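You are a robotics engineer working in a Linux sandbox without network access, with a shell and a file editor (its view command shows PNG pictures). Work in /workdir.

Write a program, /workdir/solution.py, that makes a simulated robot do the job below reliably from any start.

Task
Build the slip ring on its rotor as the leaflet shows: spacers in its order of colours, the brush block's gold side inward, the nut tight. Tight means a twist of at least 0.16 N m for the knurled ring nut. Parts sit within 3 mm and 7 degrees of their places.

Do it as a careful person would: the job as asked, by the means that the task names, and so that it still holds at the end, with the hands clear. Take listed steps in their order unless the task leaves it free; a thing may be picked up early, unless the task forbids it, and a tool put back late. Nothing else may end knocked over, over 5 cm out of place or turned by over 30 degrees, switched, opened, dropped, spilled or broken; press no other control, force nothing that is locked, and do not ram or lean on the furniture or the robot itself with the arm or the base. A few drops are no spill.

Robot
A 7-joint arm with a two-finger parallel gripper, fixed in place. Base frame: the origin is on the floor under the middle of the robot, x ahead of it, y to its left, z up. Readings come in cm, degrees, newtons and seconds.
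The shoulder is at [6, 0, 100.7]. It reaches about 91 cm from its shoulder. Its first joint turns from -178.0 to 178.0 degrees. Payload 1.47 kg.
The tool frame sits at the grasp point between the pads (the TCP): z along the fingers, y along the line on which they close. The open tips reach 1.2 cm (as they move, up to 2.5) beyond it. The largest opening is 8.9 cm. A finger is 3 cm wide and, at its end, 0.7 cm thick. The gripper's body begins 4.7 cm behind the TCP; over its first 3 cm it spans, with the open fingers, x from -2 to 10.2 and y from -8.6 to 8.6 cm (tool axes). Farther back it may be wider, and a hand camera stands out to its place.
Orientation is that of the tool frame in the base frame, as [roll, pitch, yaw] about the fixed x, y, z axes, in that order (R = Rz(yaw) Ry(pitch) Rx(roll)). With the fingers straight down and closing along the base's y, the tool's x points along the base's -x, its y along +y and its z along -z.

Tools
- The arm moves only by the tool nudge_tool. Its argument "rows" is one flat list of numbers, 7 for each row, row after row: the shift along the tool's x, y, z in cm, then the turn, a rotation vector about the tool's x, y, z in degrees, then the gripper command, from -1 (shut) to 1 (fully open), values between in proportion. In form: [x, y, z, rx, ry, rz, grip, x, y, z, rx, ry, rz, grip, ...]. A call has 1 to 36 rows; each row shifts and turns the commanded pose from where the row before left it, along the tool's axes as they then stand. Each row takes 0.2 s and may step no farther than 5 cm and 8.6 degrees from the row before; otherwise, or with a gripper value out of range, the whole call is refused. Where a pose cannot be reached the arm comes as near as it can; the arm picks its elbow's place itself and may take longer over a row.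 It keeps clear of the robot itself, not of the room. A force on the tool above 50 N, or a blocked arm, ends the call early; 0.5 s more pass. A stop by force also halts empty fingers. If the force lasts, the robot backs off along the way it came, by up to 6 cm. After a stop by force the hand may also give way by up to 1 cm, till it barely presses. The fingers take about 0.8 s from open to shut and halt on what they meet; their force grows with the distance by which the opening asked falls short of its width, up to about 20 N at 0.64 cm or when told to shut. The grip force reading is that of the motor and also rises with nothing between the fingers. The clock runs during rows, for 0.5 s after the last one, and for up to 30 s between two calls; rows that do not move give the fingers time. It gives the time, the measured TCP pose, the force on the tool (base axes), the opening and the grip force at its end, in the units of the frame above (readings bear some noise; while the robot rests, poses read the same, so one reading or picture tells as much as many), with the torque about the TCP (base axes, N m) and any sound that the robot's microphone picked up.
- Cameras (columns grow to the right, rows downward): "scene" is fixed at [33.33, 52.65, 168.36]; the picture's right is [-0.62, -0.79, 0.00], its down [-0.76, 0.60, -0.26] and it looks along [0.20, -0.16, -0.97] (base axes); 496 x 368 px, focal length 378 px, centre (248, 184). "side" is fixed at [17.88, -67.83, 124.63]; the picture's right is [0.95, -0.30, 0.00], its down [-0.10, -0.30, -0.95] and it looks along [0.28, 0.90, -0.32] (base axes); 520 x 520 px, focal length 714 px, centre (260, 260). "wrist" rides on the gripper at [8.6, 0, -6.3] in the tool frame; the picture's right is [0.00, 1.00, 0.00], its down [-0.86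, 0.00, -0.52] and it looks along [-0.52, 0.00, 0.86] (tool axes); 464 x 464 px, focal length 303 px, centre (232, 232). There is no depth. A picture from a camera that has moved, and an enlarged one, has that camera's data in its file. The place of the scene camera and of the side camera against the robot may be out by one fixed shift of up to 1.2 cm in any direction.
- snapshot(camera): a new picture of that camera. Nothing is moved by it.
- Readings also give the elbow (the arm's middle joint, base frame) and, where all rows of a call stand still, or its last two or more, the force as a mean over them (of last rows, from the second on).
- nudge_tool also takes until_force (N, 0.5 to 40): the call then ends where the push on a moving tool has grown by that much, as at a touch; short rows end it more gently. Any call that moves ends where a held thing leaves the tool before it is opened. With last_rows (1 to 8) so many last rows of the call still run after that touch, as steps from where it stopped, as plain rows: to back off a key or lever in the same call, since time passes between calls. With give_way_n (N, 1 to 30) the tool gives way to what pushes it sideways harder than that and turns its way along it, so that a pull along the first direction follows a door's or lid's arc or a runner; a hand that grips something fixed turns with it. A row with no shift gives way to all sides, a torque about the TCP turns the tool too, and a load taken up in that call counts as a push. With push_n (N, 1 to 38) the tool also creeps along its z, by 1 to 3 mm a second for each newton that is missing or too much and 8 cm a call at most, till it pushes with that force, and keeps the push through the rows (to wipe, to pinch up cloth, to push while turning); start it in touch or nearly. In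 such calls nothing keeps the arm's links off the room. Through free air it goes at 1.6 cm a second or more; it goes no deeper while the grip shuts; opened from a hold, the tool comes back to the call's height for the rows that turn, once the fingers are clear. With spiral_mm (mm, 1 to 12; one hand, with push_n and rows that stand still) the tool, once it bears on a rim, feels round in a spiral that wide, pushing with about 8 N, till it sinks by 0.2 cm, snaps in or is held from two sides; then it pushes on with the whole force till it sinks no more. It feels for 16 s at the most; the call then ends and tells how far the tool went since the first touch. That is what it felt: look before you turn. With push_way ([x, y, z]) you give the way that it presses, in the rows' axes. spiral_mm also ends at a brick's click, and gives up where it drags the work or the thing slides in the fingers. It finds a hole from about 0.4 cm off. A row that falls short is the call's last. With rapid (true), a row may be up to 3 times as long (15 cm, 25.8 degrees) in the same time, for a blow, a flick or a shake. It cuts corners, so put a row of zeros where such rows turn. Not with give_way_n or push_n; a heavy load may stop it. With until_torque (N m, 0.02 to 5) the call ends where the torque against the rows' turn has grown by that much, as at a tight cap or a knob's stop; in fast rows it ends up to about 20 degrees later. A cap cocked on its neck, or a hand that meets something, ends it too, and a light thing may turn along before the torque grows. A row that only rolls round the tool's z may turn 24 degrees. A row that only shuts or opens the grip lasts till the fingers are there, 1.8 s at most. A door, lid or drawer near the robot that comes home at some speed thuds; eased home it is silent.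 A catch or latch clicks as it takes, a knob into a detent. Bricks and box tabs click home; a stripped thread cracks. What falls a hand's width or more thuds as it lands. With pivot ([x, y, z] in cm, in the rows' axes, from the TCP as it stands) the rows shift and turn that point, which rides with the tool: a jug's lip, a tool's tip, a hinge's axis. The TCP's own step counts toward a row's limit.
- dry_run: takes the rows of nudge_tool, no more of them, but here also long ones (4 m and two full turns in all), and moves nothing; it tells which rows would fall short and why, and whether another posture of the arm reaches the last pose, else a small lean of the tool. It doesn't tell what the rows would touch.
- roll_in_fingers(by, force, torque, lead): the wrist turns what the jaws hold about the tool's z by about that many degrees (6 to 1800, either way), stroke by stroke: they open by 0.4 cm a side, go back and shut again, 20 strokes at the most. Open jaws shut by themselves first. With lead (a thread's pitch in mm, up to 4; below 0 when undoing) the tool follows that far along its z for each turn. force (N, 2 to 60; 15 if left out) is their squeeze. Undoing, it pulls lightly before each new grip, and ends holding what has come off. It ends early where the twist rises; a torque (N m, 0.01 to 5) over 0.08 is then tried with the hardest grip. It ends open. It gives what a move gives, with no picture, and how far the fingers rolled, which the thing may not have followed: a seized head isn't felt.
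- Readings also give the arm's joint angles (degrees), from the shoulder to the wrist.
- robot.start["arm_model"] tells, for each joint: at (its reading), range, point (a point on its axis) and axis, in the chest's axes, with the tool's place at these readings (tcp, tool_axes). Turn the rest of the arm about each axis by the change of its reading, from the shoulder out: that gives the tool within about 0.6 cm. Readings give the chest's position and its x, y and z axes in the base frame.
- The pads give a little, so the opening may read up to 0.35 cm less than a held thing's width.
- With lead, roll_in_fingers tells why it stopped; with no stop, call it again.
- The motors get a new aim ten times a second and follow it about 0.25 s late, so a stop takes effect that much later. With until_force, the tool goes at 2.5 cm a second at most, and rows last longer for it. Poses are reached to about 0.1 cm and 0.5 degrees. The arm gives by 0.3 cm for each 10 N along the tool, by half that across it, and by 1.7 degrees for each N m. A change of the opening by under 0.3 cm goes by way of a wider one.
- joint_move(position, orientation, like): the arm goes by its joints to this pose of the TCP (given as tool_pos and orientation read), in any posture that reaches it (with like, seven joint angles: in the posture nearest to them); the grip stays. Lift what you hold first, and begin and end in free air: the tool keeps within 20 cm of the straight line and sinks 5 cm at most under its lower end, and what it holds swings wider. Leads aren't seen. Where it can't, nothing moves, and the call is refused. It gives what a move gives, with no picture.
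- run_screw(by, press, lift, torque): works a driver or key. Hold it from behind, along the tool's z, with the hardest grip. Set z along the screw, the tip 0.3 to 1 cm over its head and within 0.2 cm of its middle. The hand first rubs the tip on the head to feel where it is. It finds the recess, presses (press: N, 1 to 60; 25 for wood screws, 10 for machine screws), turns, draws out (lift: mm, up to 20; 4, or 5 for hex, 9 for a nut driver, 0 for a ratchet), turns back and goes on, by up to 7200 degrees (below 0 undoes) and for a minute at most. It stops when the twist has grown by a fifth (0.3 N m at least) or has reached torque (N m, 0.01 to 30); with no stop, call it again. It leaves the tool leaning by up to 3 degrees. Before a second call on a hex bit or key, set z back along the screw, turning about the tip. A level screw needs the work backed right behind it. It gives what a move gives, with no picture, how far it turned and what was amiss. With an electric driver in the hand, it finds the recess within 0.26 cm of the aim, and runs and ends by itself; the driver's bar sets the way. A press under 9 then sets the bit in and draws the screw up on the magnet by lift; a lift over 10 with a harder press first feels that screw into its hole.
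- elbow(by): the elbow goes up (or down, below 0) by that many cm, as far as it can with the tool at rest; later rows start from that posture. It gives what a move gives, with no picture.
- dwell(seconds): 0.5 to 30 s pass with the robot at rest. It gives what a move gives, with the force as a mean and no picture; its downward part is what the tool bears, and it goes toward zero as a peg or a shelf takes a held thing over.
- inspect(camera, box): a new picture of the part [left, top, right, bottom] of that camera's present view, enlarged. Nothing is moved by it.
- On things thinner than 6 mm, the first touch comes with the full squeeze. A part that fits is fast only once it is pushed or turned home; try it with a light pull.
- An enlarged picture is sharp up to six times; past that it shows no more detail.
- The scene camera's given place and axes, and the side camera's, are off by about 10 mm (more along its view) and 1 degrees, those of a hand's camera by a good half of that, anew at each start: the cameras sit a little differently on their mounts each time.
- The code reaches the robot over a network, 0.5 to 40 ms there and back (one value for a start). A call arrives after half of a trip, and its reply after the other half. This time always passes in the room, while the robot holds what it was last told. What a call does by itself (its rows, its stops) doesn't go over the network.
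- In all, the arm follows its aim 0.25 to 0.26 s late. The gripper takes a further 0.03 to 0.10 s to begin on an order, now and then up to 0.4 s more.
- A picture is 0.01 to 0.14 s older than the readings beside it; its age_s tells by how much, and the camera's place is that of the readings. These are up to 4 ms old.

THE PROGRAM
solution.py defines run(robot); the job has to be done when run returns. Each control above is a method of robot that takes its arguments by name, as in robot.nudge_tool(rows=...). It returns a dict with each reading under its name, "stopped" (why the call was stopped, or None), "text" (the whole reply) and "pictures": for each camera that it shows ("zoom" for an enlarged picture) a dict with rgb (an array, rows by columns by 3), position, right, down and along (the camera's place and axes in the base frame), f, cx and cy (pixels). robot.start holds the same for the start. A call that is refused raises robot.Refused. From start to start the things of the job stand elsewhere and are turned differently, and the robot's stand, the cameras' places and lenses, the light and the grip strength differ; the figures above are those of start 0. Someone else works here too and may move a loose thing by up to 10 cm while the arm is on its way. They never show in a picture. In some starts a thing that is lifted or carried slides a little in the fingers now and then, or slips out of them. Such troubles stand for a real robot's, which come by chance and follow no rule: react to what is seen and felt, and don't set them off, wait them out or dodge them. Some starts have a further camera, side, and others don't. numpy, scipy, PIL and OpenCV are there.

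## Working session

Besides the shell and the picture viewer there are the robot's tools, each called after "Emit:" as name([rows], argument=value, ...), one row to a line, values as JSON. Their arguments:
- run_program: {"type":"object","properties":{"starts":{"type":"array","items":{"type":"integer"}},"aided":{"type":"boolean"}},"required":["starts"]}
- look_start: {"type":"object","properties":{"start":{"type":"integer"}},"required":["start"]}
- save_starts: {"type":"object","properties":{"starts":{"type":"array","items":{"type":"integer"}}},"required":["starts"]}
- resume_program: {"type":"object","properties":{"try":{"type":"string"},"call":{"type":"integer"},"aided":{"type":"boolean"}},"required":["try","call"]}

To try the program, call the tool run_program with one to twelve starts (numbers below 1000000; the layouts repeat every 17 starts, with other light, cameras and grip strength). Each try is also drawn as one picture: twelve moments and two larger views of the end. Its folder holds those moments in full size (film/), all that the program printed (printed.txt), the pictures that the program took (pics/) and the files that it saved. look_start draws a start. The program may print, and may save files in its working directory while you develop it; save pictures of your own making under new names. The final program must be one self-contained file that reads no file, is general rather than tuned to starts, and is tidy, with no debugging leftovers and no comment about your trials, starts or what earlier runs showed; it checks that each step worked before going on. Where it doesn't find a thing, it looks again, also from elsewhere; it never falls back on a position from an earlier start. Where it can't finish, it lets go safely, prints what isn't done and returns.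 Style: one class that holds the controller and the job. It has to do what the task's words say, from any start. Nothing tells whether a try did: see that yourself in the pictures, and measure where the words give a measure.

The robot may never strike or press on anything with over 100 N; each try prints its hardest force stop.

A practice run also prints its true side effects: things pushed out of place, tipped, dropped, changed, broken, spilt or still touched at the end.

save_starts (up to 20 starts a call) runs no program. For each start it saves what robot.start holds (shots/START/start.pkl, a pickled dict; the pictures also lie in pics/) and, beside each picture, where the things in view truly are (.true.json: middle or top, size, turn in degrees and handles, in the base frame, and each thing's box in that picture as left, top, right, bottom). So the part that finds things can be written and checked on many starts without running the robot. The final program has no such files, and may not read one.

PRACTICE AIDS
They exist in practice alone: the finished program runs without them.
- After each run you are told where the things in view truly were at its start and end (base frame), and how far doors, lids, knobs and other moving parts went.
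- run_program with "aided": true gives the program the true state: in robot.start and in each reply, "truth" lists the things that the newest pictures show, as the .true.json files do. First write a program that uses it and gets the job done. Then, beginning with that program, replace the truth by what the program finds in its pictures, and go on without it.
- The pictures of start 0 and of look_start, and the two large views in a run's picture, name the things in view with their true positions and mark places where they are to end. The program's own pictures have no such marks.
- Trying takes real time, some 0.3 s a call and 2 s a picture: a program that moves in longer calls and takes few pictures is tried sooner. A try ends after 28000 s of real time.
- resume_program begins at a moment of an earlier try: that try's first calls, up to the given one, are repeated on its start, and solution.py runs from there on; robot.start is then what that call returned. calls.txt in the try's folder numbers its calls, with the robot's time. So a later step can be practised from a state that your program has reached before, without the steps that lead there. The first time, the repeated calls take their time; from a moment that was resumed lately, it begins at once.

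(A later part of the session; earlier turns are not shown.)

```bash
cd /workdir && ls && wc -l src/*.py && cat runs/031_start416/log.txt | head -50 && N=8 python3 lg.py 031
```

```text
build.py
d_a.py
d_drop.py
d_near.py
d_res.py
d_slip.py
d_tight.py
d_turn.py
d_yaw.py
data
dev.py
e1.py
ed.py
h1.py
h2.py
h3.py
h4.py
h5.py
h6.py
lf.py
lg.py
lg.sh
ls.py
mont.py
o1.txt
o2.txt
pick.py
pics
runs
shots
slips.py
solution.py
src
src_old1
src_old2
src_old3
src_old4
src_old5
src_old6
start0
t_any.py
t_blk.py
t_cal.py
t_cal2.py
t_end.py
t_fal.py
t_find.py
t_geo.py
t_held.py
t_held2.py
t_leaf.py
t_mock.py
t_plan.py
t_rings.py
t_stray.py
t_tip.py
v
   77 src/devtail.py
 1057 src/job.py
  628 src/vision.py
 1762 total
  #1 nudge n1  t0.8 [24.16, 34.11, 110.17] [-180.0, 0.0, -180.0] F[-0.27, 0.33, 0.09] gap8.86 j[62, -17, 0, 113, 0, 85, -118]
  #2 nudge n20  t5.4 [37.84, 38.58, 108.17] [-179.9, -30.9, 50.6] F[-0.6, 0.3, -0.2] gap8.86 j[38, -18, 11, 128, 6, 39, -5]
  #3 snapshot view0
find_plate() -> [52.11 35.28 45.17]
  #4 nudge n3  t7.0 [35.91, 43.82, 104.26] [179.8, -28.0, 55.5] F[0.3, 0.2, -0.2] gap8.86 j[40, -9, 16, 125, 4, 36, -2]
  #5 snapshot view1
  #6 nudge n12  t10.1 [59.86, 20.47, 104.4] [-179.5, -28.0, 21.0] F[0.6, -0.7, 0.5] gap8.86 j[21, 0, -1, 116, 1, 37, -1]
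  #7 snapshot view2
  #8 nudge n6  t11.9 [50.74, 34.31, 99.34] [179.5, -24.9, 37.4] F[0.1, 0.2, -0.2] gap8.86 j[29, 1, 8, 120, -1, 33, 1]
  #9 snapshot view3
find_plate() -> [52.31 34.56 45.15]
  #10 inspect view4
search_pose() -> ([52.13 34.68 73.33], 0.58)
  #11 nudge n13  t15.4 [49.73, 40.03, 93.78] [-179.9, -0.4, 117.4] F[-0.1, 0.1, 0.7] gap8.86 j[32, 26, 12, 88, -5, 67, -72]
  #12 snapshot view5
find_plate() -> [52.35 34.8  44.74]
  #13 inspect view6
search_pose() -> ([52.59 34.88 73.45], 0.50)
  #14 nudge n12  t18.7 [36.89, 31.93, 94.74] [180.0, 20.2, -167.5] F[0.1, -0.1, 0.0] gap8.86 j[34, -14, 16, 140, -14, 38, -133]
  #15 snapshot view7
find_plate() -> [52.51 35.47 44.73]
  #16 inspect view8
search_pose() -> ([52.3  35.58 73.69], 0.36)
  #17 nudge n36  t26.9 [47.31, 31.13, 93.33] [179.8, 3.9, -55.7] F[0.8, 0.4, 0.1] gap8.86 j[30, 11, 6, 109, 3, 60, 90]
  #18 nudge n9  t29.2 [49.88, 30.97, 92.9] [-179.9, -0.1, -117.8] F[0.2, -0.4, 0.2] gap8.86 j[36, 15, 0, 105, 0, 61, 153]
  #19 snapshot view9
find_plate() -> [51.83 35.66 44.98]
  #20 inspect view10
search_pose() -> ([51.99 35.34 73.78], 0.34)
  #21 nudge n11  t32.3 [61.07, 27.02, 97.15] [-179.9, 9.9, -42.6] F[-0.5, -0.1, -0.6] gap8.86 j[18, 33, 7, 71, 5, 80, 66]
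  #22 snapshot view11
find_plate() -> [51.34 34.9  45.12]
  #23 inspect view12
search_pose() -> ([50.85 35.62 72.5 ], 0.61)
  #24 nudge n8  t35.6 [53.01, 35.47, 94.66] [180.0, -14.9, 7.5] F[0.2, 0.0, -0.3] gap8.86 j[27, 15, 14, 105, -15, 48, 41]
  #25 snapshot view13
find_plate() -> [51.74 34.72 44.89]
  #26 inspect view14
search_pose() -> ([51.81 34.81 73.85], 0.41)
  #27 nudge n11  t38.6 [52.84, 38.62, 97.28] [180.0, -10.1, 77.7] F[0.5, -0.3, 0.1] gap8.86 j[15, 22, 27, 92, -4, 60, -36]
  #28 snapshot view15
find_plate() -> [52.31 34.65 44.89]
  #29 inspect view16
search_pose() -> ([52.21 34.33 72.68], 0.45)
  #30 nudge n12  t42.1 [48.91, 36.55, 97.27] [-179.8, -9.7, 157.1] F[0.3, -0.1, 1.5] gap8.86 j[6, 27, 40, 86, -8, 77, -112]
  #31 snapshot view17
find_plate() -> [52.46 35.37 45.13]
  #32 inspect view18
search_pose() -> ([52.31 35.16 73.57], 0.40)
  #33 nudge n35  t50.9 [52.91, 28.53, 96.37] [179.9, 0.4, -82.5] F[1.1, 0.7, -0.4] gap8.86 j[24, 15, 8, 98, -2, 66, 115]
== 031_start413 ok turns -0.1 0.0 -1.7
 L256 v36 grasp(([59.26 45.5  76.76], -19.26, 10), 3.00) -> False
 L257 v36 take_ring(<green at=[58.96 45.6  73.97]>) -> False
 L269 v39 take_ring(<green at=[58.96 45.6  73.97]>) -> False
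 L276 v42 NEW blue [35.56 67.88] 1.9; green [63.89 43.77] 1.8; cover [56.12 15.8
 L294 v44 #160 nudge n8  t277.6 [63.0, 43.6, 91.18] [179.9, -44.9, 6.9] gap2.89 heard: thud
 L295 v44 #161 nudge n7  t278.8 [58.74, 42.99, 91.08] [-179.8, -45.1, 16.2] gap0.0 stopped in row 3: the held thing left the tool; the commanded pose 
 L303 v47 NEW green [63.24 43.48] 2.6
 L329 v51 #181 nudge n8  t338.4 [63.46, 43.61, 91.2] [179.9, -14.9, 7.1] gap0.01 heard: thud stopped in row 8: the held thing left the tool; the comma
== 031_start414 ok turns 0.7 4.0 -2.2 -4.4 -4.4 -0.3 -0.1
 L43 v14 read_leaflet() -> None
 L68 v17 #42 nudge n8  t101.8 [50.44, 39.9, 90.15] [180.0, -0.1, 42.1] gap0.0 stopped in row 8: the held thing left the tool; the commanded pose is n
 L76 v20 NEW bearing [51.17 39.4 ] 2.7
 L569 v76 block_lift() -> 0.21
== 031_start415 ok turns 0.2 0.3 0.8
 L267 v37 HELD green True [-0.11 -0.04  3.  ] moved [-0.03 -0.04  0.44] tilt 0.4 (+0.0) spin -0.0 looks 1 q 0.96
 L576 v71 HELD nut True [-0.19 -0.05  2.95] moved [-0.14 -0.05  0.34] tilt 0.0 (+0.0) spin -0.0 looks 1 q 0.88
== 031_start416 Stopped at the whole slip ring: the hand's camera could not be calibrated. Not done: the whole slip ring. turns
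 nut []
== 031_start417 ok turns 0.1 -0.0 1.4
== 031_start421 ok turns -0.8 -3.5 -0.3 0.6
 L164 v27 NEW brass [101.25  13.67] 0.6
 L218 v32 grasp(([32.7  48.52 76.58], 61.23, 0), 2.80) -> False
 L219 v32 take_ring(<brass at=[32.7  48.52 74.  ]>) -> False
 L224 v33 NEW brass [31.52 42.95] 0.9
== 031_start423 ok turns -0.4 0.1 1.7
== 031_start427 ok turns -0.3 1.6 3.5
 L42 v14 read_leaflet() -> None
== 031_start429 ok turns -0.0 1.2 -0.3
 L42 v14 read_leaflet() -> None
 L99 v22 NEW red [31.89 49.88] 1.0
 L100 v22 take_ring(<red at=[33.13 42.16 73.89]>) -> False
== 031_start444 ok turns 0.6 2.1 3.1
== 031_start446 ok turns 0.1 -1.0 -0.6
== 031_start463 ok turns 0.4 0.2 3.0
 L295 v40 grasp(([31.61 64.9  76.64], 68.60, 5), 2.80) -> False
 L296 v40 take_ring(<brass at=[31.68 65.09 73.94]>) -> False
 L301 v41 NEW brass [39.97 62.09] 0.6
 L309 v43 take_ring(<brass at=[31.68 65.09 73.94]>) -> False
 L458 v60 HELD housing True [-0.19  0.02  7.02] moved [0.26 0.02 0.  ] tilt 6.2 (-0.0) spin +5.2 looks 1 q 0.71
```

```bash
cd /workdir && cat src/vision.py
```

```text
"""Builds a slip ring on its rotor as the leaflet shows. Lengths are in cm, angles in degrees."""
from contextlib import suppress
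from types import SimpleNamespace as Record

import cv2
import numpy as np
from scipy.ndimage import gaussian_filter1d, maximum_filter
from scipy.optimize import least_squares
from scipy.spatial.transform import Rotation

UP = np.array([0.0, 0.0, 1.0])

# The hand, with its camera's place and direction in the tool frame.
FULL_GAP = 8.9
CAMERA = np.array([8.6, 0.0, -6.3])
GAZE = np.array([-0.5176, 0.0, 0.8556])

# The kit: parts as (radius, height), the rotor's heights above the bench.
HUES = {"red": (357, 14), "purple": (290, 35), "green": (135, 40), "blue": (222, 25)}
RINGS = {"bearing": (1.6, 1.0), "brass": (1.4, 0.9), "cover": (2.05, 0.8), "nut": (1.5, 1.2),
         **{colour: (1.5, 0.8) for colour in HUES}}
SIZES = {**RINGS, "housing": (3.5, 7.9), "block": (1.2, 6.6)}
OUTLINES = {"housing": [(2.5, 7.9), (3.6, 5.7)], "block": [(1.3, 7.1), (2.8, 1.9)]}    # with pocket or stand
BORE = 0.63
HOUSING_HEIGHT = 7.9
BLOCK_HEIGHT = 6.6
POCKET = Record(out=2.6, floor=0.8, top=5.6)
FLANGE_MIDDLE = 2.1
FLANGE_TOP = 2.4
SHAFT_TOP = 12.3
NUT_PITCH_MM = 1.0
NUT_TORQUES = (0.2,) * 6 + (0.18,) * 3 + (0.17,) * 2    # N m, call by call; a weak grip may slip before the higher one

# The bench's rough height, which the calibration refines.
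BENCH = 74.0

# The leaflet: its lean, half its width, its height, its line spacing, and how far right of its middle the spacers show.
LEAN = np.radians(30)
LEAFLET = Record(half=21.3, top=28, line=8.8, icons=4.05)

# What stands round the rotor, placed (back, left) from it. Boxes have half their depth and width, and their height:
# the holder's plate and socket, then a tray and a row of sockets of the neighbouring jobs, whose leaflets follow.
FIXED_BOXES = ((0, 0, 3.5, 5, 0.5), (0, 0, 2.9, 2.9, 1.8), (-8, 42.5, 5.5, 7, 3), (20, -49, 5, 20, 7))
OTHER_LEAFLETS = ((8, 57), (22, -57))


# Geometry

def wrap(degrees):
    return (degrees + 180) % 360 - 180


def heading(degrees):
    a = np.radians(degrees)
    return np.stack([np.cos(a), np.sin(a), 0 * a], -1)


def upright(x, y, z, yaw=0.0):
    return Record(origin=np.array([x, y, z], float), axes=np.array([heading(yaw), heading(yaw + 90), UP]))


def standing(p):
    """A pose from x, y, z and yaw; two more angles tip it about its x and y, where tall parts are held."""
    pose = upright(*p[:4])
    if len(p) > 4:
        pose.axes = Rotation.from_rotvec(p[4:] @ pose.axes[:2], degrees=True).apply(pose.axes)
        pose.origin += 5.5 * (UP - pose.axes[2])
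    return pose


def leaning(p, middle):
    """A pose from the place of the point that far up its axis, the way and angle of its lean, and its spin."""
    axes = Rotation.from_euler("ZYZ", p[3:], degrees=True).as_matrix().T
    return Record(origin=p[:3] - middle * axes[2], axes=axes)


def posed(outline, pose):
    return np.hstack([outline[:, :3] @ pose.axes + pose.origin, outline[:, 3:] @ pose.axes])


def circle(centre, radius, angles, axes=np.eye(3)):
    """Points on a circle and its tangents there, as one array of six columns."""
    return np.hstack([centre + radius * heading(angles) @ axes, heading(angles + 90) @ axes])


def segment(a, b, count):
    steps = (np.arange(count)[:, None] + 1) / (count + 1)
    return np.hstack([a + (b - a) * steps, np.tile((b - a) / np.linalg.norm(b - a), (count, 1))])


def box_faces(x0, x1, y0, y1, z0, z1):
    corners = np.array([[x, y, z] for x in (x0, x1) for y in (y0, y1) for z in (z0, z1)], float)
    return corners[[[0, 1, 3, 2], [4, 5, 7, 6], [0, 1, 5, 4], [2, 3, 7, 6], [0, 2, 6, 4], [1, 3, 7, 5]]]


def lathe_faces(*profile, sides=48):
    """The faces swept by a profile of (radius, height) points round the z axis."""
    ring = heading(np.linspace(0, 360, sides + 1))
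    levels = [r * ring + z * UP for r, z in profile]
    return np.concatenate([np.stack([a[:-1], a[1:], b[1:], b[:-1]], 1) for a, b in zip(levels, levels[1:])])


# Pictures

def make_view(picture, mount):
    axes = np.array([picture["right"], picture["down"], picture["along"]], float)
    view = Record(rgb=picture["rgb"].astype(np.float32), hidden=np.zeros(picture["rgb"].shape[:2], np.uint8),
                  given=(np.array(picture["position"], float), axes), f=picture["f"],
                  centre=np.array([picture["cx"], picture["cy"]]) - 0.5)
    return remount(view, mount)


def remount(view, mount):
    """Corrects a view's camera pose by the mount's error: a shift and a turn in the camera's axes."""
    position, axes = view.given
    view.pos = position + mount[:3] @ axes
    view.axes = Rotation.from_rotvec(mount[3:], degrees=True).as_matrix() @ axes
    return view


def project(view, points):
    q = (points - view.pos) @ view.axes.T
    return view.centre + view.f * q[..., :2] / np.maximum(q[..., 2:], 1e-3)


def unproject(view, pixels, z):
    flat = (np.asarray(pixels, float) - view.centre) / view.f
    rays = np.concatenate([flat, np.ones_like(flat[..., :1])], -1) @ view.axes
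    return view.pos + rays * (z - view.pos[2]) / np.minimum(rays[..., 2:], -1e-3)


def triangulate(views, pixels):
    matrix, target = np.zeros((3, 3)), np.zeros(3)
    for view, pixel in zip(views, pixels):
        ray = np.append((pixel - view.centre) / view.f, 1) @ view.axes
        flatten = np.eye(3) - np.outer(ray, ray) / (ray @ ray)
        matrix, target = matrix + flatten, target + flatten @ view.pos
    return np.linalg.solve(matrix, target)


def pixels_per_cm(view, point):
    return view.f / np.linalg.norm(point - view.pos)


def in_frame(view, pixels, margin=2):
    size = np.array(view.rgb.shape[1::-1])
    return np.all((pixels > margin) & (pixels < size - 1 - margin), -1)


def sample(image, pixels):
    grid = pixels.astype(np.float32).reshape(pixels.shape[0], -1, 2)
    values = cv2.remap(image, grid, None, cv2.INTER_LINEAR, borderMode=cv2.BORDER_REPLICATE)
    return values.reshape(pixels.shape[:-1] + image.shape[2:])


def plan_view(view, z, scale, limit=42):
    """The picture laid onto the level plane at z: its image and each pixel's place in the room."""
    h, w = view.rgb.shape[:2]
    middle = unproject(view, [w / 2, h / 2], z)
    corners = unproject(view, [[0, 0], [w, 0], [0, h], [w, h]], z)
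    low, high = np.maximum(corners.min(0), middle - limit), np.minimum(corners.max(0), middle + limit)
    x, y = np.meshgrid(np.arange(low[0], high[0], 1 / scale), np.arange(low[1], high[1], 1 / scale))
    places = np.stack([x, y, np.full_like(x, z)], -1)
    pixels = project(view, places)
    shrink = pixels_per_cm(view, middle) / scale
    source = cv2.GaussianBlur(view.rgb, (0, 0), 0.4 * shrink) if shrink > 1.5 else view.rgb
    return sample(source, pixels), places, in_frame(view, pixels)


def paint(view, faces, fine=1):
    """The mask that these faces cover in the view."""
    mask = np.zeros(np.array(view.rgb.shape[:2]) * fine, np.uint8)
    for corners in ((project(view, faces) + 0.5) * fine - 0.5).clip(-2e4, 2e4):
        cv2.fillConvexPoly(mask, np.int32(corners * 16 + 0.5), 1, cv2.LINE_8, 4)
    return mask


def shown(view, pixels):
    return in_frame(view, pixels) & (sample(view.hidden, pixels) == 0)


def hsv(rgb):
    return np.moveaxis(cv2.cvtColor(np.float32(rgb) / 255, cv2.COLOR_RGB2HSV), -1, 0)


def blobs(mask):
    count, labels = cv2.connectedComponents(mask.astype(np.uint8))
    return [np.nonzero(labels == k) for k in range(1, count)]


def darkness(rgb):
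    return -60 * np.log(rgb.mean(-1) + 20)


def blueness(rgb):
    return 200 * (rgb[..., 2] - rgb[..., 0]) / (rgb[..., 2] + rgb[..., 0] + 40)


def greyness(rgb):
    """Evenly high on light and dark greys, and low on both the bright bench and the blue plate."""
    blue, dark = blueness(rgb), darkness(rgb)
    return 2 * np.minimum(dark - 1.3 * (blue - np.median(blue)).clip(0), np.percentile(dark, 25) + 35)


def orangeness(rgb):
    return 300 * (rgb[..., 0] - rgb[..., 1]) / (rgb[..., 0] + rgb[..., 1] + 20)


def tones(rgb):
    return 24 * np.sqrt(rgb + 4)


# Shapes and the fitting of their poses

def directions(view, outline):
    pixels = project(view, outline[:, :3])
    along = project(view, outline[:, :3] + 0.01 * outline[:, 3:]) - pixels
    along /= np.linalg.norm(along, axis=1, keepdims=True) + 1e-9
    return pixels, along, along[:, ::-1] * [1, -1]


def solid(shade, *faces, above=-1.0):
    """A body of four-sided faces, brighter than its surroundings in the map shade(rgb) and seen above a height."""
    faces = np.concatenate(faces)
    ends = {tuple(sorted((tuple(a), tuple(b)))) for face in faces.round(4) for a, b in zip(face, np.roll(face, 1, 0))}
    lines = [(np.array(a), np.array(b)) for a, b in sorted(ends) if a != b]
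    edges = np.vstack([segment(a, b, max(1, int(np.linalg.norm(b - a) / 0.22))) for a, b in lines])
    edges = edges[edges[:, 2] > above]

    def outline(view, pose):
        """The edge points on the silhouette, and on which side of each the body lies."""
        mask = paint(view, faces @ pose.axes + pose.origin, 3).astype(np.float32)
        pixels, _, across = directions(view, posed(edges, pose))
        near, far = (sample(mask, (pixels + d * across) * 3 + 1) - sample(mask, (pixels - d * across) * 3 + 1)
                     for d in (0.7, 2.0))
        keep = near * far > 0.8
        return edges[keep], np.sign(near[keep])

    return Record(outline=outline, shade=shade, pitch=0.2)


def ring_shape(kind, mounted=False):
    """A ring's circular edges, in the frame of its underside. On the shaft only its top face counts."""
    radius, height = RINGS[kind]
    angles = np.linspace(0, 360, int(32 * radius), endpoint=False)
    rim, foot = (circle(z * UP, radius - 0.02, angles) for z in (height, 0))
    mouth, throat = (circle(z * UP, BORE, np.arange(0, 360, 15.0)) for z in (height - 0.07, 0.07))
    top = [rim] + [circle(height * UP, r, angles) for r in (1.347, 0.927) if kind == "bearing"]

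    def outline(view, pose):
        eye = pose.axes @ (view.pos - pose.origin)
        slant = eye[:2] / max(abs(eye[2]), 1.0) * height
        facing = foot[:, :2] @ slant > 0.12 * radius
        through = np.linalg.norm(throat[:, :2] + 0.85 * slant, axis=1) < BORE - 0.08
        points = np.vstack(top if mounted else [*top, foot[facing], mouth, throat[through]])
        if abs(eye[2]) < 0.25 * np.linalg.norm(eye):    # seen edge on, the circles on its face merge into one line
            points = np.vstack([rim[facing], foot[facing]])
        if eye[2] < 0:
            points[:, 2] = height - points[:, 2]
        return points, None

    return Record(outline=outline, shade=tones, pitch=0.08)


PLATE = solid(blueness, box_faces(-3.5, 3.5, -5.0, 5.0, 0, 0.6))
FLANGE = solid(lambda rgb: -2 * blueness(rgb), lathe_faces((0, 1.8), (2.7, 1.8), (2.7, 2.4), (0, 2.4), sides=64))
HOUSING, HOUSING_ON_ROTOR = (
    solid(shade, lathe_faces((2.1, 0), (2.1, 0.8)), lathe_faces((2.1, 7.1), (2.1, 7.9)),
          box_faces(1.8, 3.3, 1.06, 1.26, 0, 5.6), box_faces(1.8, 3.3, -1.26, -1.06, 0, 5.6),
          box_faces(3.1, 3.3, 0.73, 1.26, 0, 5.6), box_faces(3.1, 3.3, -1.26, -0.73, 0, 5.6),
          box_faces(1.9, 3.3, -1.26, 1.26, 0, POCKET.floor)) for shade in (darkness, greyness))
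# The block's rounded edges make it look slimmer from aslant than it does face on, between the fingers.
BLOCK, BLOCK_IN_STAND, BLOCK_IN_POCKET = (
    solid(orangeness, box_faces(-0.365, 0.365, -0.96, 0.96, 0, BLOCK_HEIGHT), above=low) for low in (-1, 1.6, 5.1))
BLOCK_IN_HAND = solid(orangeness, box_faces(-0.39, 0.39, -0.98, 0.98, 0, BLOCK_HEIGHT))
BLOCK_TOP = box_faces(-0.5, 0.5, -1.1, 1.1, 4.6, 6.7)
STAND = box_faces(-1.8, 1.8, -2.4, 2.4, -0.4, 1.6)


def post(radius, low, high):
    return lathe_faces((0, low), (radius, low), (radius, high), (0, high), sides=20)


def find_edges(view, image, outline, sides, reach):
    """For each point of an outline, the clearest edge within reach (cm) across it.

    With sides, only edges count at which the image rises toward that side.
    """
    pixels, along, across = directions(view, outline)
    per_cm = pixels_per_cm(view, outline[:, :3].mean(0))
    span = max(reach * per_cm, 1.5)
    steps = np.arange(-np.ceil(2 * span) - 4, np.ceil(2 * span) + 5) / 2
    strip = (pixels[:, None, None] + steps[None, :, None, None] * across[:, None, None]
             + np.arange(-1, 2)[None, None, :, None] * along[:, None, None])
    profile = sample(image, strip).mean(2)
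    slope = 2 * gaussian_filter1d(profile, 1.4 * max(1, per_cm / 30), axis=1, order=1, mode="nearest")
    slope = np.linalg.norm(slope, axis=-1) if sides is None else np.maximum(slope * sides[:, None], 0)
    summit = (slope >= np.roll(slope, 1, 1)) & (slope >= np.roll(slope, -1, 1)) & (np.abs(steps) <= span)
    best = np.argmax(summit * slope * np.exp(-(steps / span) ** 2), 1).clip(1, len(steps) - 2)
    index = np.arange(len(best))
    a, b, c = (slope[index, best + d] for d in (-1, 0, 1))
    offset = (steps[best] + 0.25 * (a - c) / np.minimum(a - 2 * b + c, -1e-6)) * summit[index, best]
    visible = shown(view, pixels)
    return Record(spot=pixels + across * offset[:, None], across=across / per_cm, visible=visible,
                  weight=summit[index, best] * visible * b ** 2 / (b ** 2 + 9))


def fit_pose(views, shape, pose_of, guess, reaches, slack=None):
    """Fits the pose pose_of(parameters) of a shape to the edges in the views.

    Gives the parameters and the share of the visible outline that lies on an edge.
    """
    guess = x = np.array(guess, float)
    slack = np.full(len(x), 20.0) if slack is None else np.asarray(slack, float)
    images = [shape.shade(view.rgb) for view in views]
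    for reach in reaches:
        found = []
        for view, image in zip(views, images):
            outline, sides = shape.outline(view, pose_of(x))
            if len(outline):
                found.append((view, outline, find_edges(view, image, posed(outline, pose_of(x)), sides, reach)))
        visible = sum(edge.visible.sum() for _, _, edge in found)
        if visible < 12:
            return x, 0.0
        weight = np.concatenate([edge.weight for _, _, edge in found])

        def misses(p):
            pose = pose_of(p)
            return np.concatenate([((project(view, posed(outline, pose)[:, :3]) - edge.spot) * edge.across).sum(1)
                                   for view, outline, edge in found])

        miss = misses(x)
        jacobian = np.stack([(misses(x + d) - miss) / 1e-3 for d in 1e-3 * np.eye(len(x))], 1)
        step = np.zeros(len(x))
        for _ in range(6):
            w = weight / ((reach / 3) ** 2 + (miss + jacobian @ step) ** 2)
            step = -np.linalg.solve((jacobian.T * w) @ jacobian + np.diag(slack ** -2),
                                    (jacobian.T * w) @ miss + (x - guess) / slack ** 2)
        x = x + step
    return x, float((weight * (np.abs(miss + jacobian @ step) < max(0.6 * reach, 0.05))).sum() / visible)


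def search_pose(views, shape, pose_of, seeds, spread, slack=None):
    """Tries each seed at all level shifts up to spread, then fits the most promising ones."""
    pitch = max(shape.pitch, spread / 13)
    steps = np.arange(-round(spread / pitch), round(spread / pitch) + 1) * pitch
    shifts = np.array([[dx, dy, 0] for dx in steps for dy in steps])
    images = [cv2.GaussianBlur(shape.shade(view.rgb), (0, 0), 1) for view in views]
    tried = []
    for seed in np.array(seeds, float):
        pose, contrasts = pose_of(seed), [np.zeros((len(shifts), 1))]
        for view, image in zip(views, images):
            outline, sides = shape.outline(view, pose)
            if len(outline) == 0:
                continue
            every = 1 + len(outline) // 200
            outline = posed(outline[::every], pose)
            step = directions(view, outline)[2] * max(1, 0.7 * pitch * pixels_per_cm(view, pose.origin))
            pixels = project(view, outline[:, :3] + shifts[:, None])
            rise = sample(image, pixels + step) - sample(image, pixels - step)
            rise = np.linalg.norm(rise, axis=-1) if sides is None else rise * sides[::every]
            contrasts.append(shown(view, pixels) * np.tanh(rise / 30))
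        scores = np.hstack(contrasts).mean(1)
        tried.append((scores.max(), np.concatenate([seed[:2] + shifts[scores.argmax(), :2], seed[2:]])))
    reaches = np.maximum([1.5 * pitch, pitch, 0.6 * pitch, 0.4 * shape.pitch], 0.05)
    tried.sort(key=lambda t: -t[0])
    fits = [fit_pose(views, shape, pose_of, start, reaches, slack) for _, start in tried[:4]]
    return max(fits, key=lambda fit: fit[1])


def resting_ways(kind):
    """A part's shape, and the ways in which it may come to rest as (height of its middle, lean, spin)."""
    if kind == "housing":
        return HOUSING, [(3.95, 0, 0), (3.3, 90, 0)] + [(2.1, 90, spin) for spin in (75, 125, 180, -125, -75)]
    if kind == "block":
        propped = [(3.3 * np.cos(np.radians(lean)) + 0.4, lean, 0) for lean in (20, 32, 45, 58, 70, 80, 90)]
        return BLOCK, propped + [(3.3, 0, 0), (3.7, 0, 0), (4.2, 10, 0), (4.2, 14, 90), (1.0, 90, 90), (2.2, 90, 0)]
    radius, height = RINGS[kind]
    leans = np.radians([0, 15, 30, 45, 60, 75, 90])
    rests = [(radius * np.sin(lean) + height / 2 * np.cos(lean), np.degrees(lean), 0) for lean in leans]
    return ring_shape(kind), rests + [(height / 2 + 0.7, 0, 0), (height / 2 + 1.8, 0, 0), (radius + 0.6, 90, 0)]


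# Finding things

def edge_field(image, valid):
    """Edge direction as a doubled angle, with a weight that levels off for strong edges."""
    smooth = cv2.GaussianBlur(image, (0, 0), 0.7)
    gx, gy = (cv2.Sobel(smooth, cv2.CV_32F, *d, scale=1 / 8) for d in ((1, 0), (0, 1)))
    c, s, power = (gx * gx - gy * gy).sum(-1), 2 * (gx * gy).sum(-1), (gx * gx + gy * gy).sum(-1)
    weight = valid / (power + 40)
    return (c * weight).astype(np.float32), (s * weight).astype(np.float32)


def circle_score(field, radius, width=0.7):
    k = np.arange(-int(radius + 3), int(radius + 3) + 1)
    x, y = np.meshgrid(k, k)
    band = np.exp(-0.5 * ((np.hypot(x, y) - radius) / width) ** 2)
    band /= band.sum()
    angle = 2 * np.arctan2(y, x)
    return sum(cv2.filter2D(f, -1, band * wave(angle)) for f, wave in zip(field, (np.cos, np.sin)))


def peaks(score, least, spacing):
    rows, cols = np.nonzero((score == maximum_filter(score, spacing)) & (score > least))
    return sorted(zip(rows, cols), key=lambda rc: -score[rc])


def colour_name(rgb):
    """The name of a clear colour, or None for greys."""
    hue = hsv(np.reshape(rgb, (1, 1, 3)))[0, 0, 0]
    if np.ptp(rgb) < 0.25 * max(rgb) + 7:
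        return None
    for limit, name in ((18, "red"), (75, "brass"), (175, "green"), (250, "blue"), (335, "purple")):
        if hue < limit:
            return name
    return "red"


def ring_kind(view, top, radius):
    """Tells a ring by its size and the colours of its top face."""
    rounds = [project(view, circle(top, r, np.arange(0, 360, 10.0))[:, :3]) for r in (0.82, 1.14)]
    visible = shown(view, rounds[0]) & shown(view, rounds[1])
    inner, middle = (sample(view.rgb, pixels)[visible | ~visible.any()] for pixels in rounds)
    colour = np.median(middle, 0)
    if colour_name(colour) in HUES:
        return colour_name(colour)
    if np.median(inner.mean(1) - 1.22 * middle.mean(1)) > 6 and np.ptp(colour) < 0.3 * colour.max() + 8:
        return "bearing"
    if radius > 1.85:
        return "cover"
    yellow = colour_name(colour) == "brass" and (colour.max() > 70 or np.ptp(colour) > 0.55 * colour.max())
    return "brass" if yellow or colour.max() > 200 else "nut"


def ring_colour(view, middle, axes):
    """The spacer colour of a ring that lies in any way, or None if it is no spacer."""
    body = circle(middle, 1.1, np.arange(0, 360, 10.0), axes)[:, :3]
    name = colour_name(np.median(sample(view.rgb, project(view, body)), 0))
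    return name if name in HUES else None


def find_rings(view, table, scale=9):
    """All rings that lie flat on the table in this view."""
    image, places, valid = plan_view(view, table + 0.9, scale)
    field = edge_field(image, valid)
    radii = (1.38, 1.5, 1.6, 2.05)
    outer = np.stack([circle_score(field, r * scale) for r in radii])
    score = np.minimum(outer.max(0), 1.3 * circle_score(field, BORE * scale))
    rings = []
    for spot in peaks(score, 0.4, 2 * scale)[:25]:
        radius = radii[outer[(slice(None), *spot)].argmax()]
        kind = ring_kind(view, places[spot], radius)
        z = table + RINGS[kind][1]
        xy, _ = fit_pose([view], ring_shape(kind), lambda p: upright(*p, table),
                         unproject(view, project(view, places[spot]), z)[:2], (0.25, 0.15, 0.08))
        top = np.append(xy, z)
        rings.append(Record(kind=ring_kind(view, top, radius), top=top, pixel=project(view, top),
                            score=float(score[spot]), view=view))
    return rings


def find_plate(view, table):
    """The rotor's steel-blue plate with the dark flange in its middle: x, y and turn, or None."""
    image, places, valid = plan_view(view, table + 0.5, 6)
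    blue = blueness(cv2.GaussianBlur(image, (0, 0), 0.8))
    best, least = None, 0.4
    for level in (-24, -12, 0, 12, 24):
        mask = cv2.morphologyEx(np.uint8((blue > level) & valid), cv2.MORPH_OPEN, np.ones((3, 3)))
        for blob in blobs(mask):
            (x, y), (a, b), turn = cv2.minAreaRect(np.float32(places[blob][:, :2]))
            if not (6 < min(a, b) < 8.5 and 9 < max(a, b) < 11.5):
                continue
            pose, quality = fit_pose([view], PLATE, lambda p: upright(p[0], p[1], table, p[2]),
                                     [x, y, turn + 90 * (a > b)], (0.6, 0.3, 0.2))
            disc = circle(np.array([*pose[:2], table + 2.4]), 1.7, np.arange(0, 360, 20.0))[:, :3]
            middle = np.median(sample(view.rgb, project(view, disc)), 0)
            plate = np.median(image[blob], 0)
            steel = 0.3 * plate[2] < plate[0] and 0.65 * plate[2] < plate[1]
            if quality > least and steel and middle[2] < 0.85 * plate[2]:
                best, least = pose, quality
    return best


def find_housings(view, table):
    """Places where both of the housing's dark bands show as circles."""
    top, places, valid = plan_view(view, table + 7.5, 8)
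    scores = []
    for z in (7.5, 0.4):
        pixels = project(view, places * [1, 1, 0] + (table + z) * UP)
        scores.append(circle_score(edge_field(sample(view.rgb, pixels), in_frame(view, pixels)), 2.1 * 8, 1.2))
    score = np.minimum(scores[0], 1.5 * scores[1])
    return [Record(kind="housing", top=places[spot], score=float(score[spot]), view=view)
            for spot in peaks(score, 0.2, 24)[:4]]


def orange_mask(view):
    hue, saturation, value = hsv(cv2.GaussianBlur(view.rgb, (0, 0), 0.8))
    return (hue > 11) & (hue < 31) & (saturation > 0.45) & (value > 0.2)


def find_blocks(view, table):
    """Places of orange patches of the brush block's size."""
    found = []
    for rows, cols in blobs(orange_mask(view)):
        top = unproject(view, [cols.mean(), rows.mean()], table + 4.6)
        area = len(rows) / pixels_per_cm(view, top) ** 2
        if 1.0 < area < 16 and in_frame(view, np.stack([cols, rows], -1)).all() and not view.hidden[rows, cols].any():
            found.append(Record(kind="block", top=top, score=float(min(area, 5) / 5), view=view))
    return found


def find_strays(view, table):
    """Places where edges crowd as they do on a small thing, however it lies."""
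    image, places, valid = plan_view(view, table + 1.3, 6)
    edges = np.hypot(*edge_field(image, valid))
    score = cv2.GaussianBlur(edges, (0, 0), 6) - cv2.GaussianBlur(edges, (0, 0), 15)
    return [Record(top=places[spot], score=float(score[spot]), view=view) for spot in peaks(score, 0.08, 15)]


def sight_flange(view, foot):
    """A sharp sighting of the flange's middle, or None."""
    view.hidden |= paint(view, post(1.2, FLANGE_TOP, SHAFT_TOP) + foot)
    at, quality = search_pose([view], FLANGE, standing, [foot], 0.6, [1, 1, 0.3])
    top = at + FLANGE_MIDDLE * UP
    return Record(kind="flange", top=top, pixel=project(view, top), view=view) if quality > 0.5 else None


def group(rings, within):
    """Gathers sightings of the same ring, the clearest first."""
    groups = []
    for ring in sorted(rings, key=lambda r: -r.score):
        near = [g for g in groups if np.linalg.norm(g[0].top[:2] - ring.top[:2]) < within]
        if not near:
            groups.append([ring])
        elif all(other.view is not ring.view for other in near[0]):
            near[0].append(ring)
    return groups


def calibrate(rings, marks, mount, table, within):
    """The mount's error and the table's height that make all sightings agree.

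    Marks are sharp sightings of the middle of the rotor's flange. Also gives the rotor's foot and each mark's miss.
    """
    groups = [[r for r in g if r.kind == g[0].kind] for g in group([r for r in rings if r.score > 0.55], within)]
    groups = [g for g in groups if len(g) >= 3] + [marks]
    seen = [r for g in groups for r in g]
    which = np.repeat(np.arange(len(groups)), [len(g) for g in groups])
    sharp = which == len(groups) - 1
    heights = np.array([FLANGE_MIDDLE if r.kind == "flange" else RINGS[r.kind][1] for r in seen])
    origins, axes = (np.array([r.view.given[i] for r in seen]) for i in (0, 1))
    rays = np.array([(r.pixel - r.view.centre) / r.view.f for r in seen])

    def misses(p):
        tops = np.column_stack([p[8:].reshape(-1, 2)[which], p[6] + heights + p[7] * ~sharp])
        q = Rotation.from_rotvec(p[3:6], degrees=True).apply(np.einsum("nij,nj->ni", axes, tops - origins) - p[:3])
        miss = (q[:, :2] - rays * q[:, 2:]) * np.where(sharp, 3, 1)[:, None]
        return np.concatenate([miss.ravel(), 0.02 * p[:6], 0.2 * p[7:8]])

    start = np.concatenate([mount, [table, 0], *[np.median([r.top[:2] for r in g], 0) for g in groups]])
    rough = least_squares(misses, start, loss="soft_l1", f_scale=0.1)
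    fit = least_squares(misses, rough.x, loss="cauchy", f_scale=0.04)
    return fit.x[:6], np.append(fit.x[-2:], fit.x[6]), np.abs(fit.fun[:-7]).reshape(-1, 2)[sharp].max(1) / 3


def read_leaflet(view, pose):
    """The spacers' colours in reading order and where each first shows on the sheet, or None."""
    across, up = np.meshgrid(np.arange(-25, 25, 0.1), np.arange(32, 13, -0.1))
    pixels = project(view, np.stack([up * np.sin(LEAN), -across, up * np.cos(LEAN)], -1) @ pose.axes + pose.origin)
    sheet = cv2.GaussianBlur(sample(view.rgb, pixels), (0, 0), 0.7)
    visible = shown(view, pixels)
    if visible.mean() < 0.3:
        return None
    paper = np.median(sheet[visible], 0)
    hue, saturation, value = hsv(sheet / paper * 128)
    icons = {}
    for colour, (middle, span) in HUES.items():
        mask = visible & (np.abs((hue - middle + 180) % 360 - 180) < span) & (saturation > 0.33) & (value > 0.1)
        mask = cv2.morphologyEx(np.uint8(mask), cv2.MORPH_CLOSE, np.ones((3, 3)))
        discs = [(rows, cols) for rows, cols in blobs(cv2.morphologyEx(mask, cv2.MORPH_OPEN, np.ones((4, 6))))
                 if 40 < len(rows) < 330 and np.ptp(cols) > 1.25 * np.ptp(rows)]
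        if not discs:
            return None
        rows, cols = min(discs, key=lambda disc: disc[0].mean())
        icons[colour] = (across[rows, cols].mean(), up[rows, cols].mean(), pixels[rows, cols].mean(0))
    highest = max(height for _, height, _ in icons.values())
    lines = {colour: (highest - height) / LEAFLET.line for colour, (_, height, _) in icons.items()}
    if any(abs(line - round(line)) > 0.2 for line in lines.values()):
        return None
    order = sorted(icons, key=lambda colour: (round(lines[colour]), icons[colour][0]))
    return Record(order=order, pixels=[icons[colour][2] for colour in order], view=view)


def leaflet_pose(first, second, table):
    """The middle of the leaflet's lower edge and the way it leans, from two readings made at different places."""
    icons = np.array([triangulate([first.view, second.view], pair) for pair in zip(first.pixels, second.pixels)])
    along = icons[1] - icons[0] + icons[3] - icons[2]
    back = np.degrees(np.arctan2(along[1], along[0])) + 90
    middle = icons.mean(0) + LEAFLET.icons * heading(back + 90)
    return upright(*middle - (middle[2] - table) * (np.tan(LEAN) * heading(back) + UP), back)


def block_metal(view, pose, heights):
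    """Where the broad side of the block that faces the camera is metal, row by row, and which side that is."""
    sight = (view.pos - pose.origin - 4 * pose.axes[2]) @ pose.axes.T
    side = np.sign(sight[0]) * (abs(sight[0]) > 0.25 * np.linalg.norm(sight))
    y, z = np.meshgrid(np.arange(-0.8, 0.81, 0.04), heights)
    pixels = project(view, np.stack([np.full_like(y, 0.44 * side), y, z], -1) @ pose.axes + pose.origin)
    face = orangeness(cv2.GaussianBlur(sample(view.rgb, pixels), (0, 0), 1))
    return ((face < 0.62 * np.median(face)) & shown(view, pixels)).sum(1) * 0.04, side


def block_face(view, pose):
    """Whether the block's +x side is the gold one (1) or the silver one (-1); 0 if this view doesn't tell.

    The gold brushes span most of the block's width, the silver tabs on its back less than half of it.
    """
    widths, side = block_metal(view, pose, np.arange(2.2, 5.4, 0.04))
    widest = np.sort(widths)[-5:].mean()
    return 0 if widest < 0.5 else side if widest > 1.15 else -side


def block_end(view, pose):
    """Above 0 if the block's +z end is its top: the three contacts lie a millimetre toward its foot."""
    offsets = np.arange(-0.56, 0.57, 0.04)
    contacts = [block_metal(view, pose, BLOCK_HEIGHT / 2 + height + offsets) for height in (-1.7, 0, 1.7)]
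    return -np.median([abs(side) * widths @ offsets / max(widths.sum(), 1) for widths, side in contacts])
```

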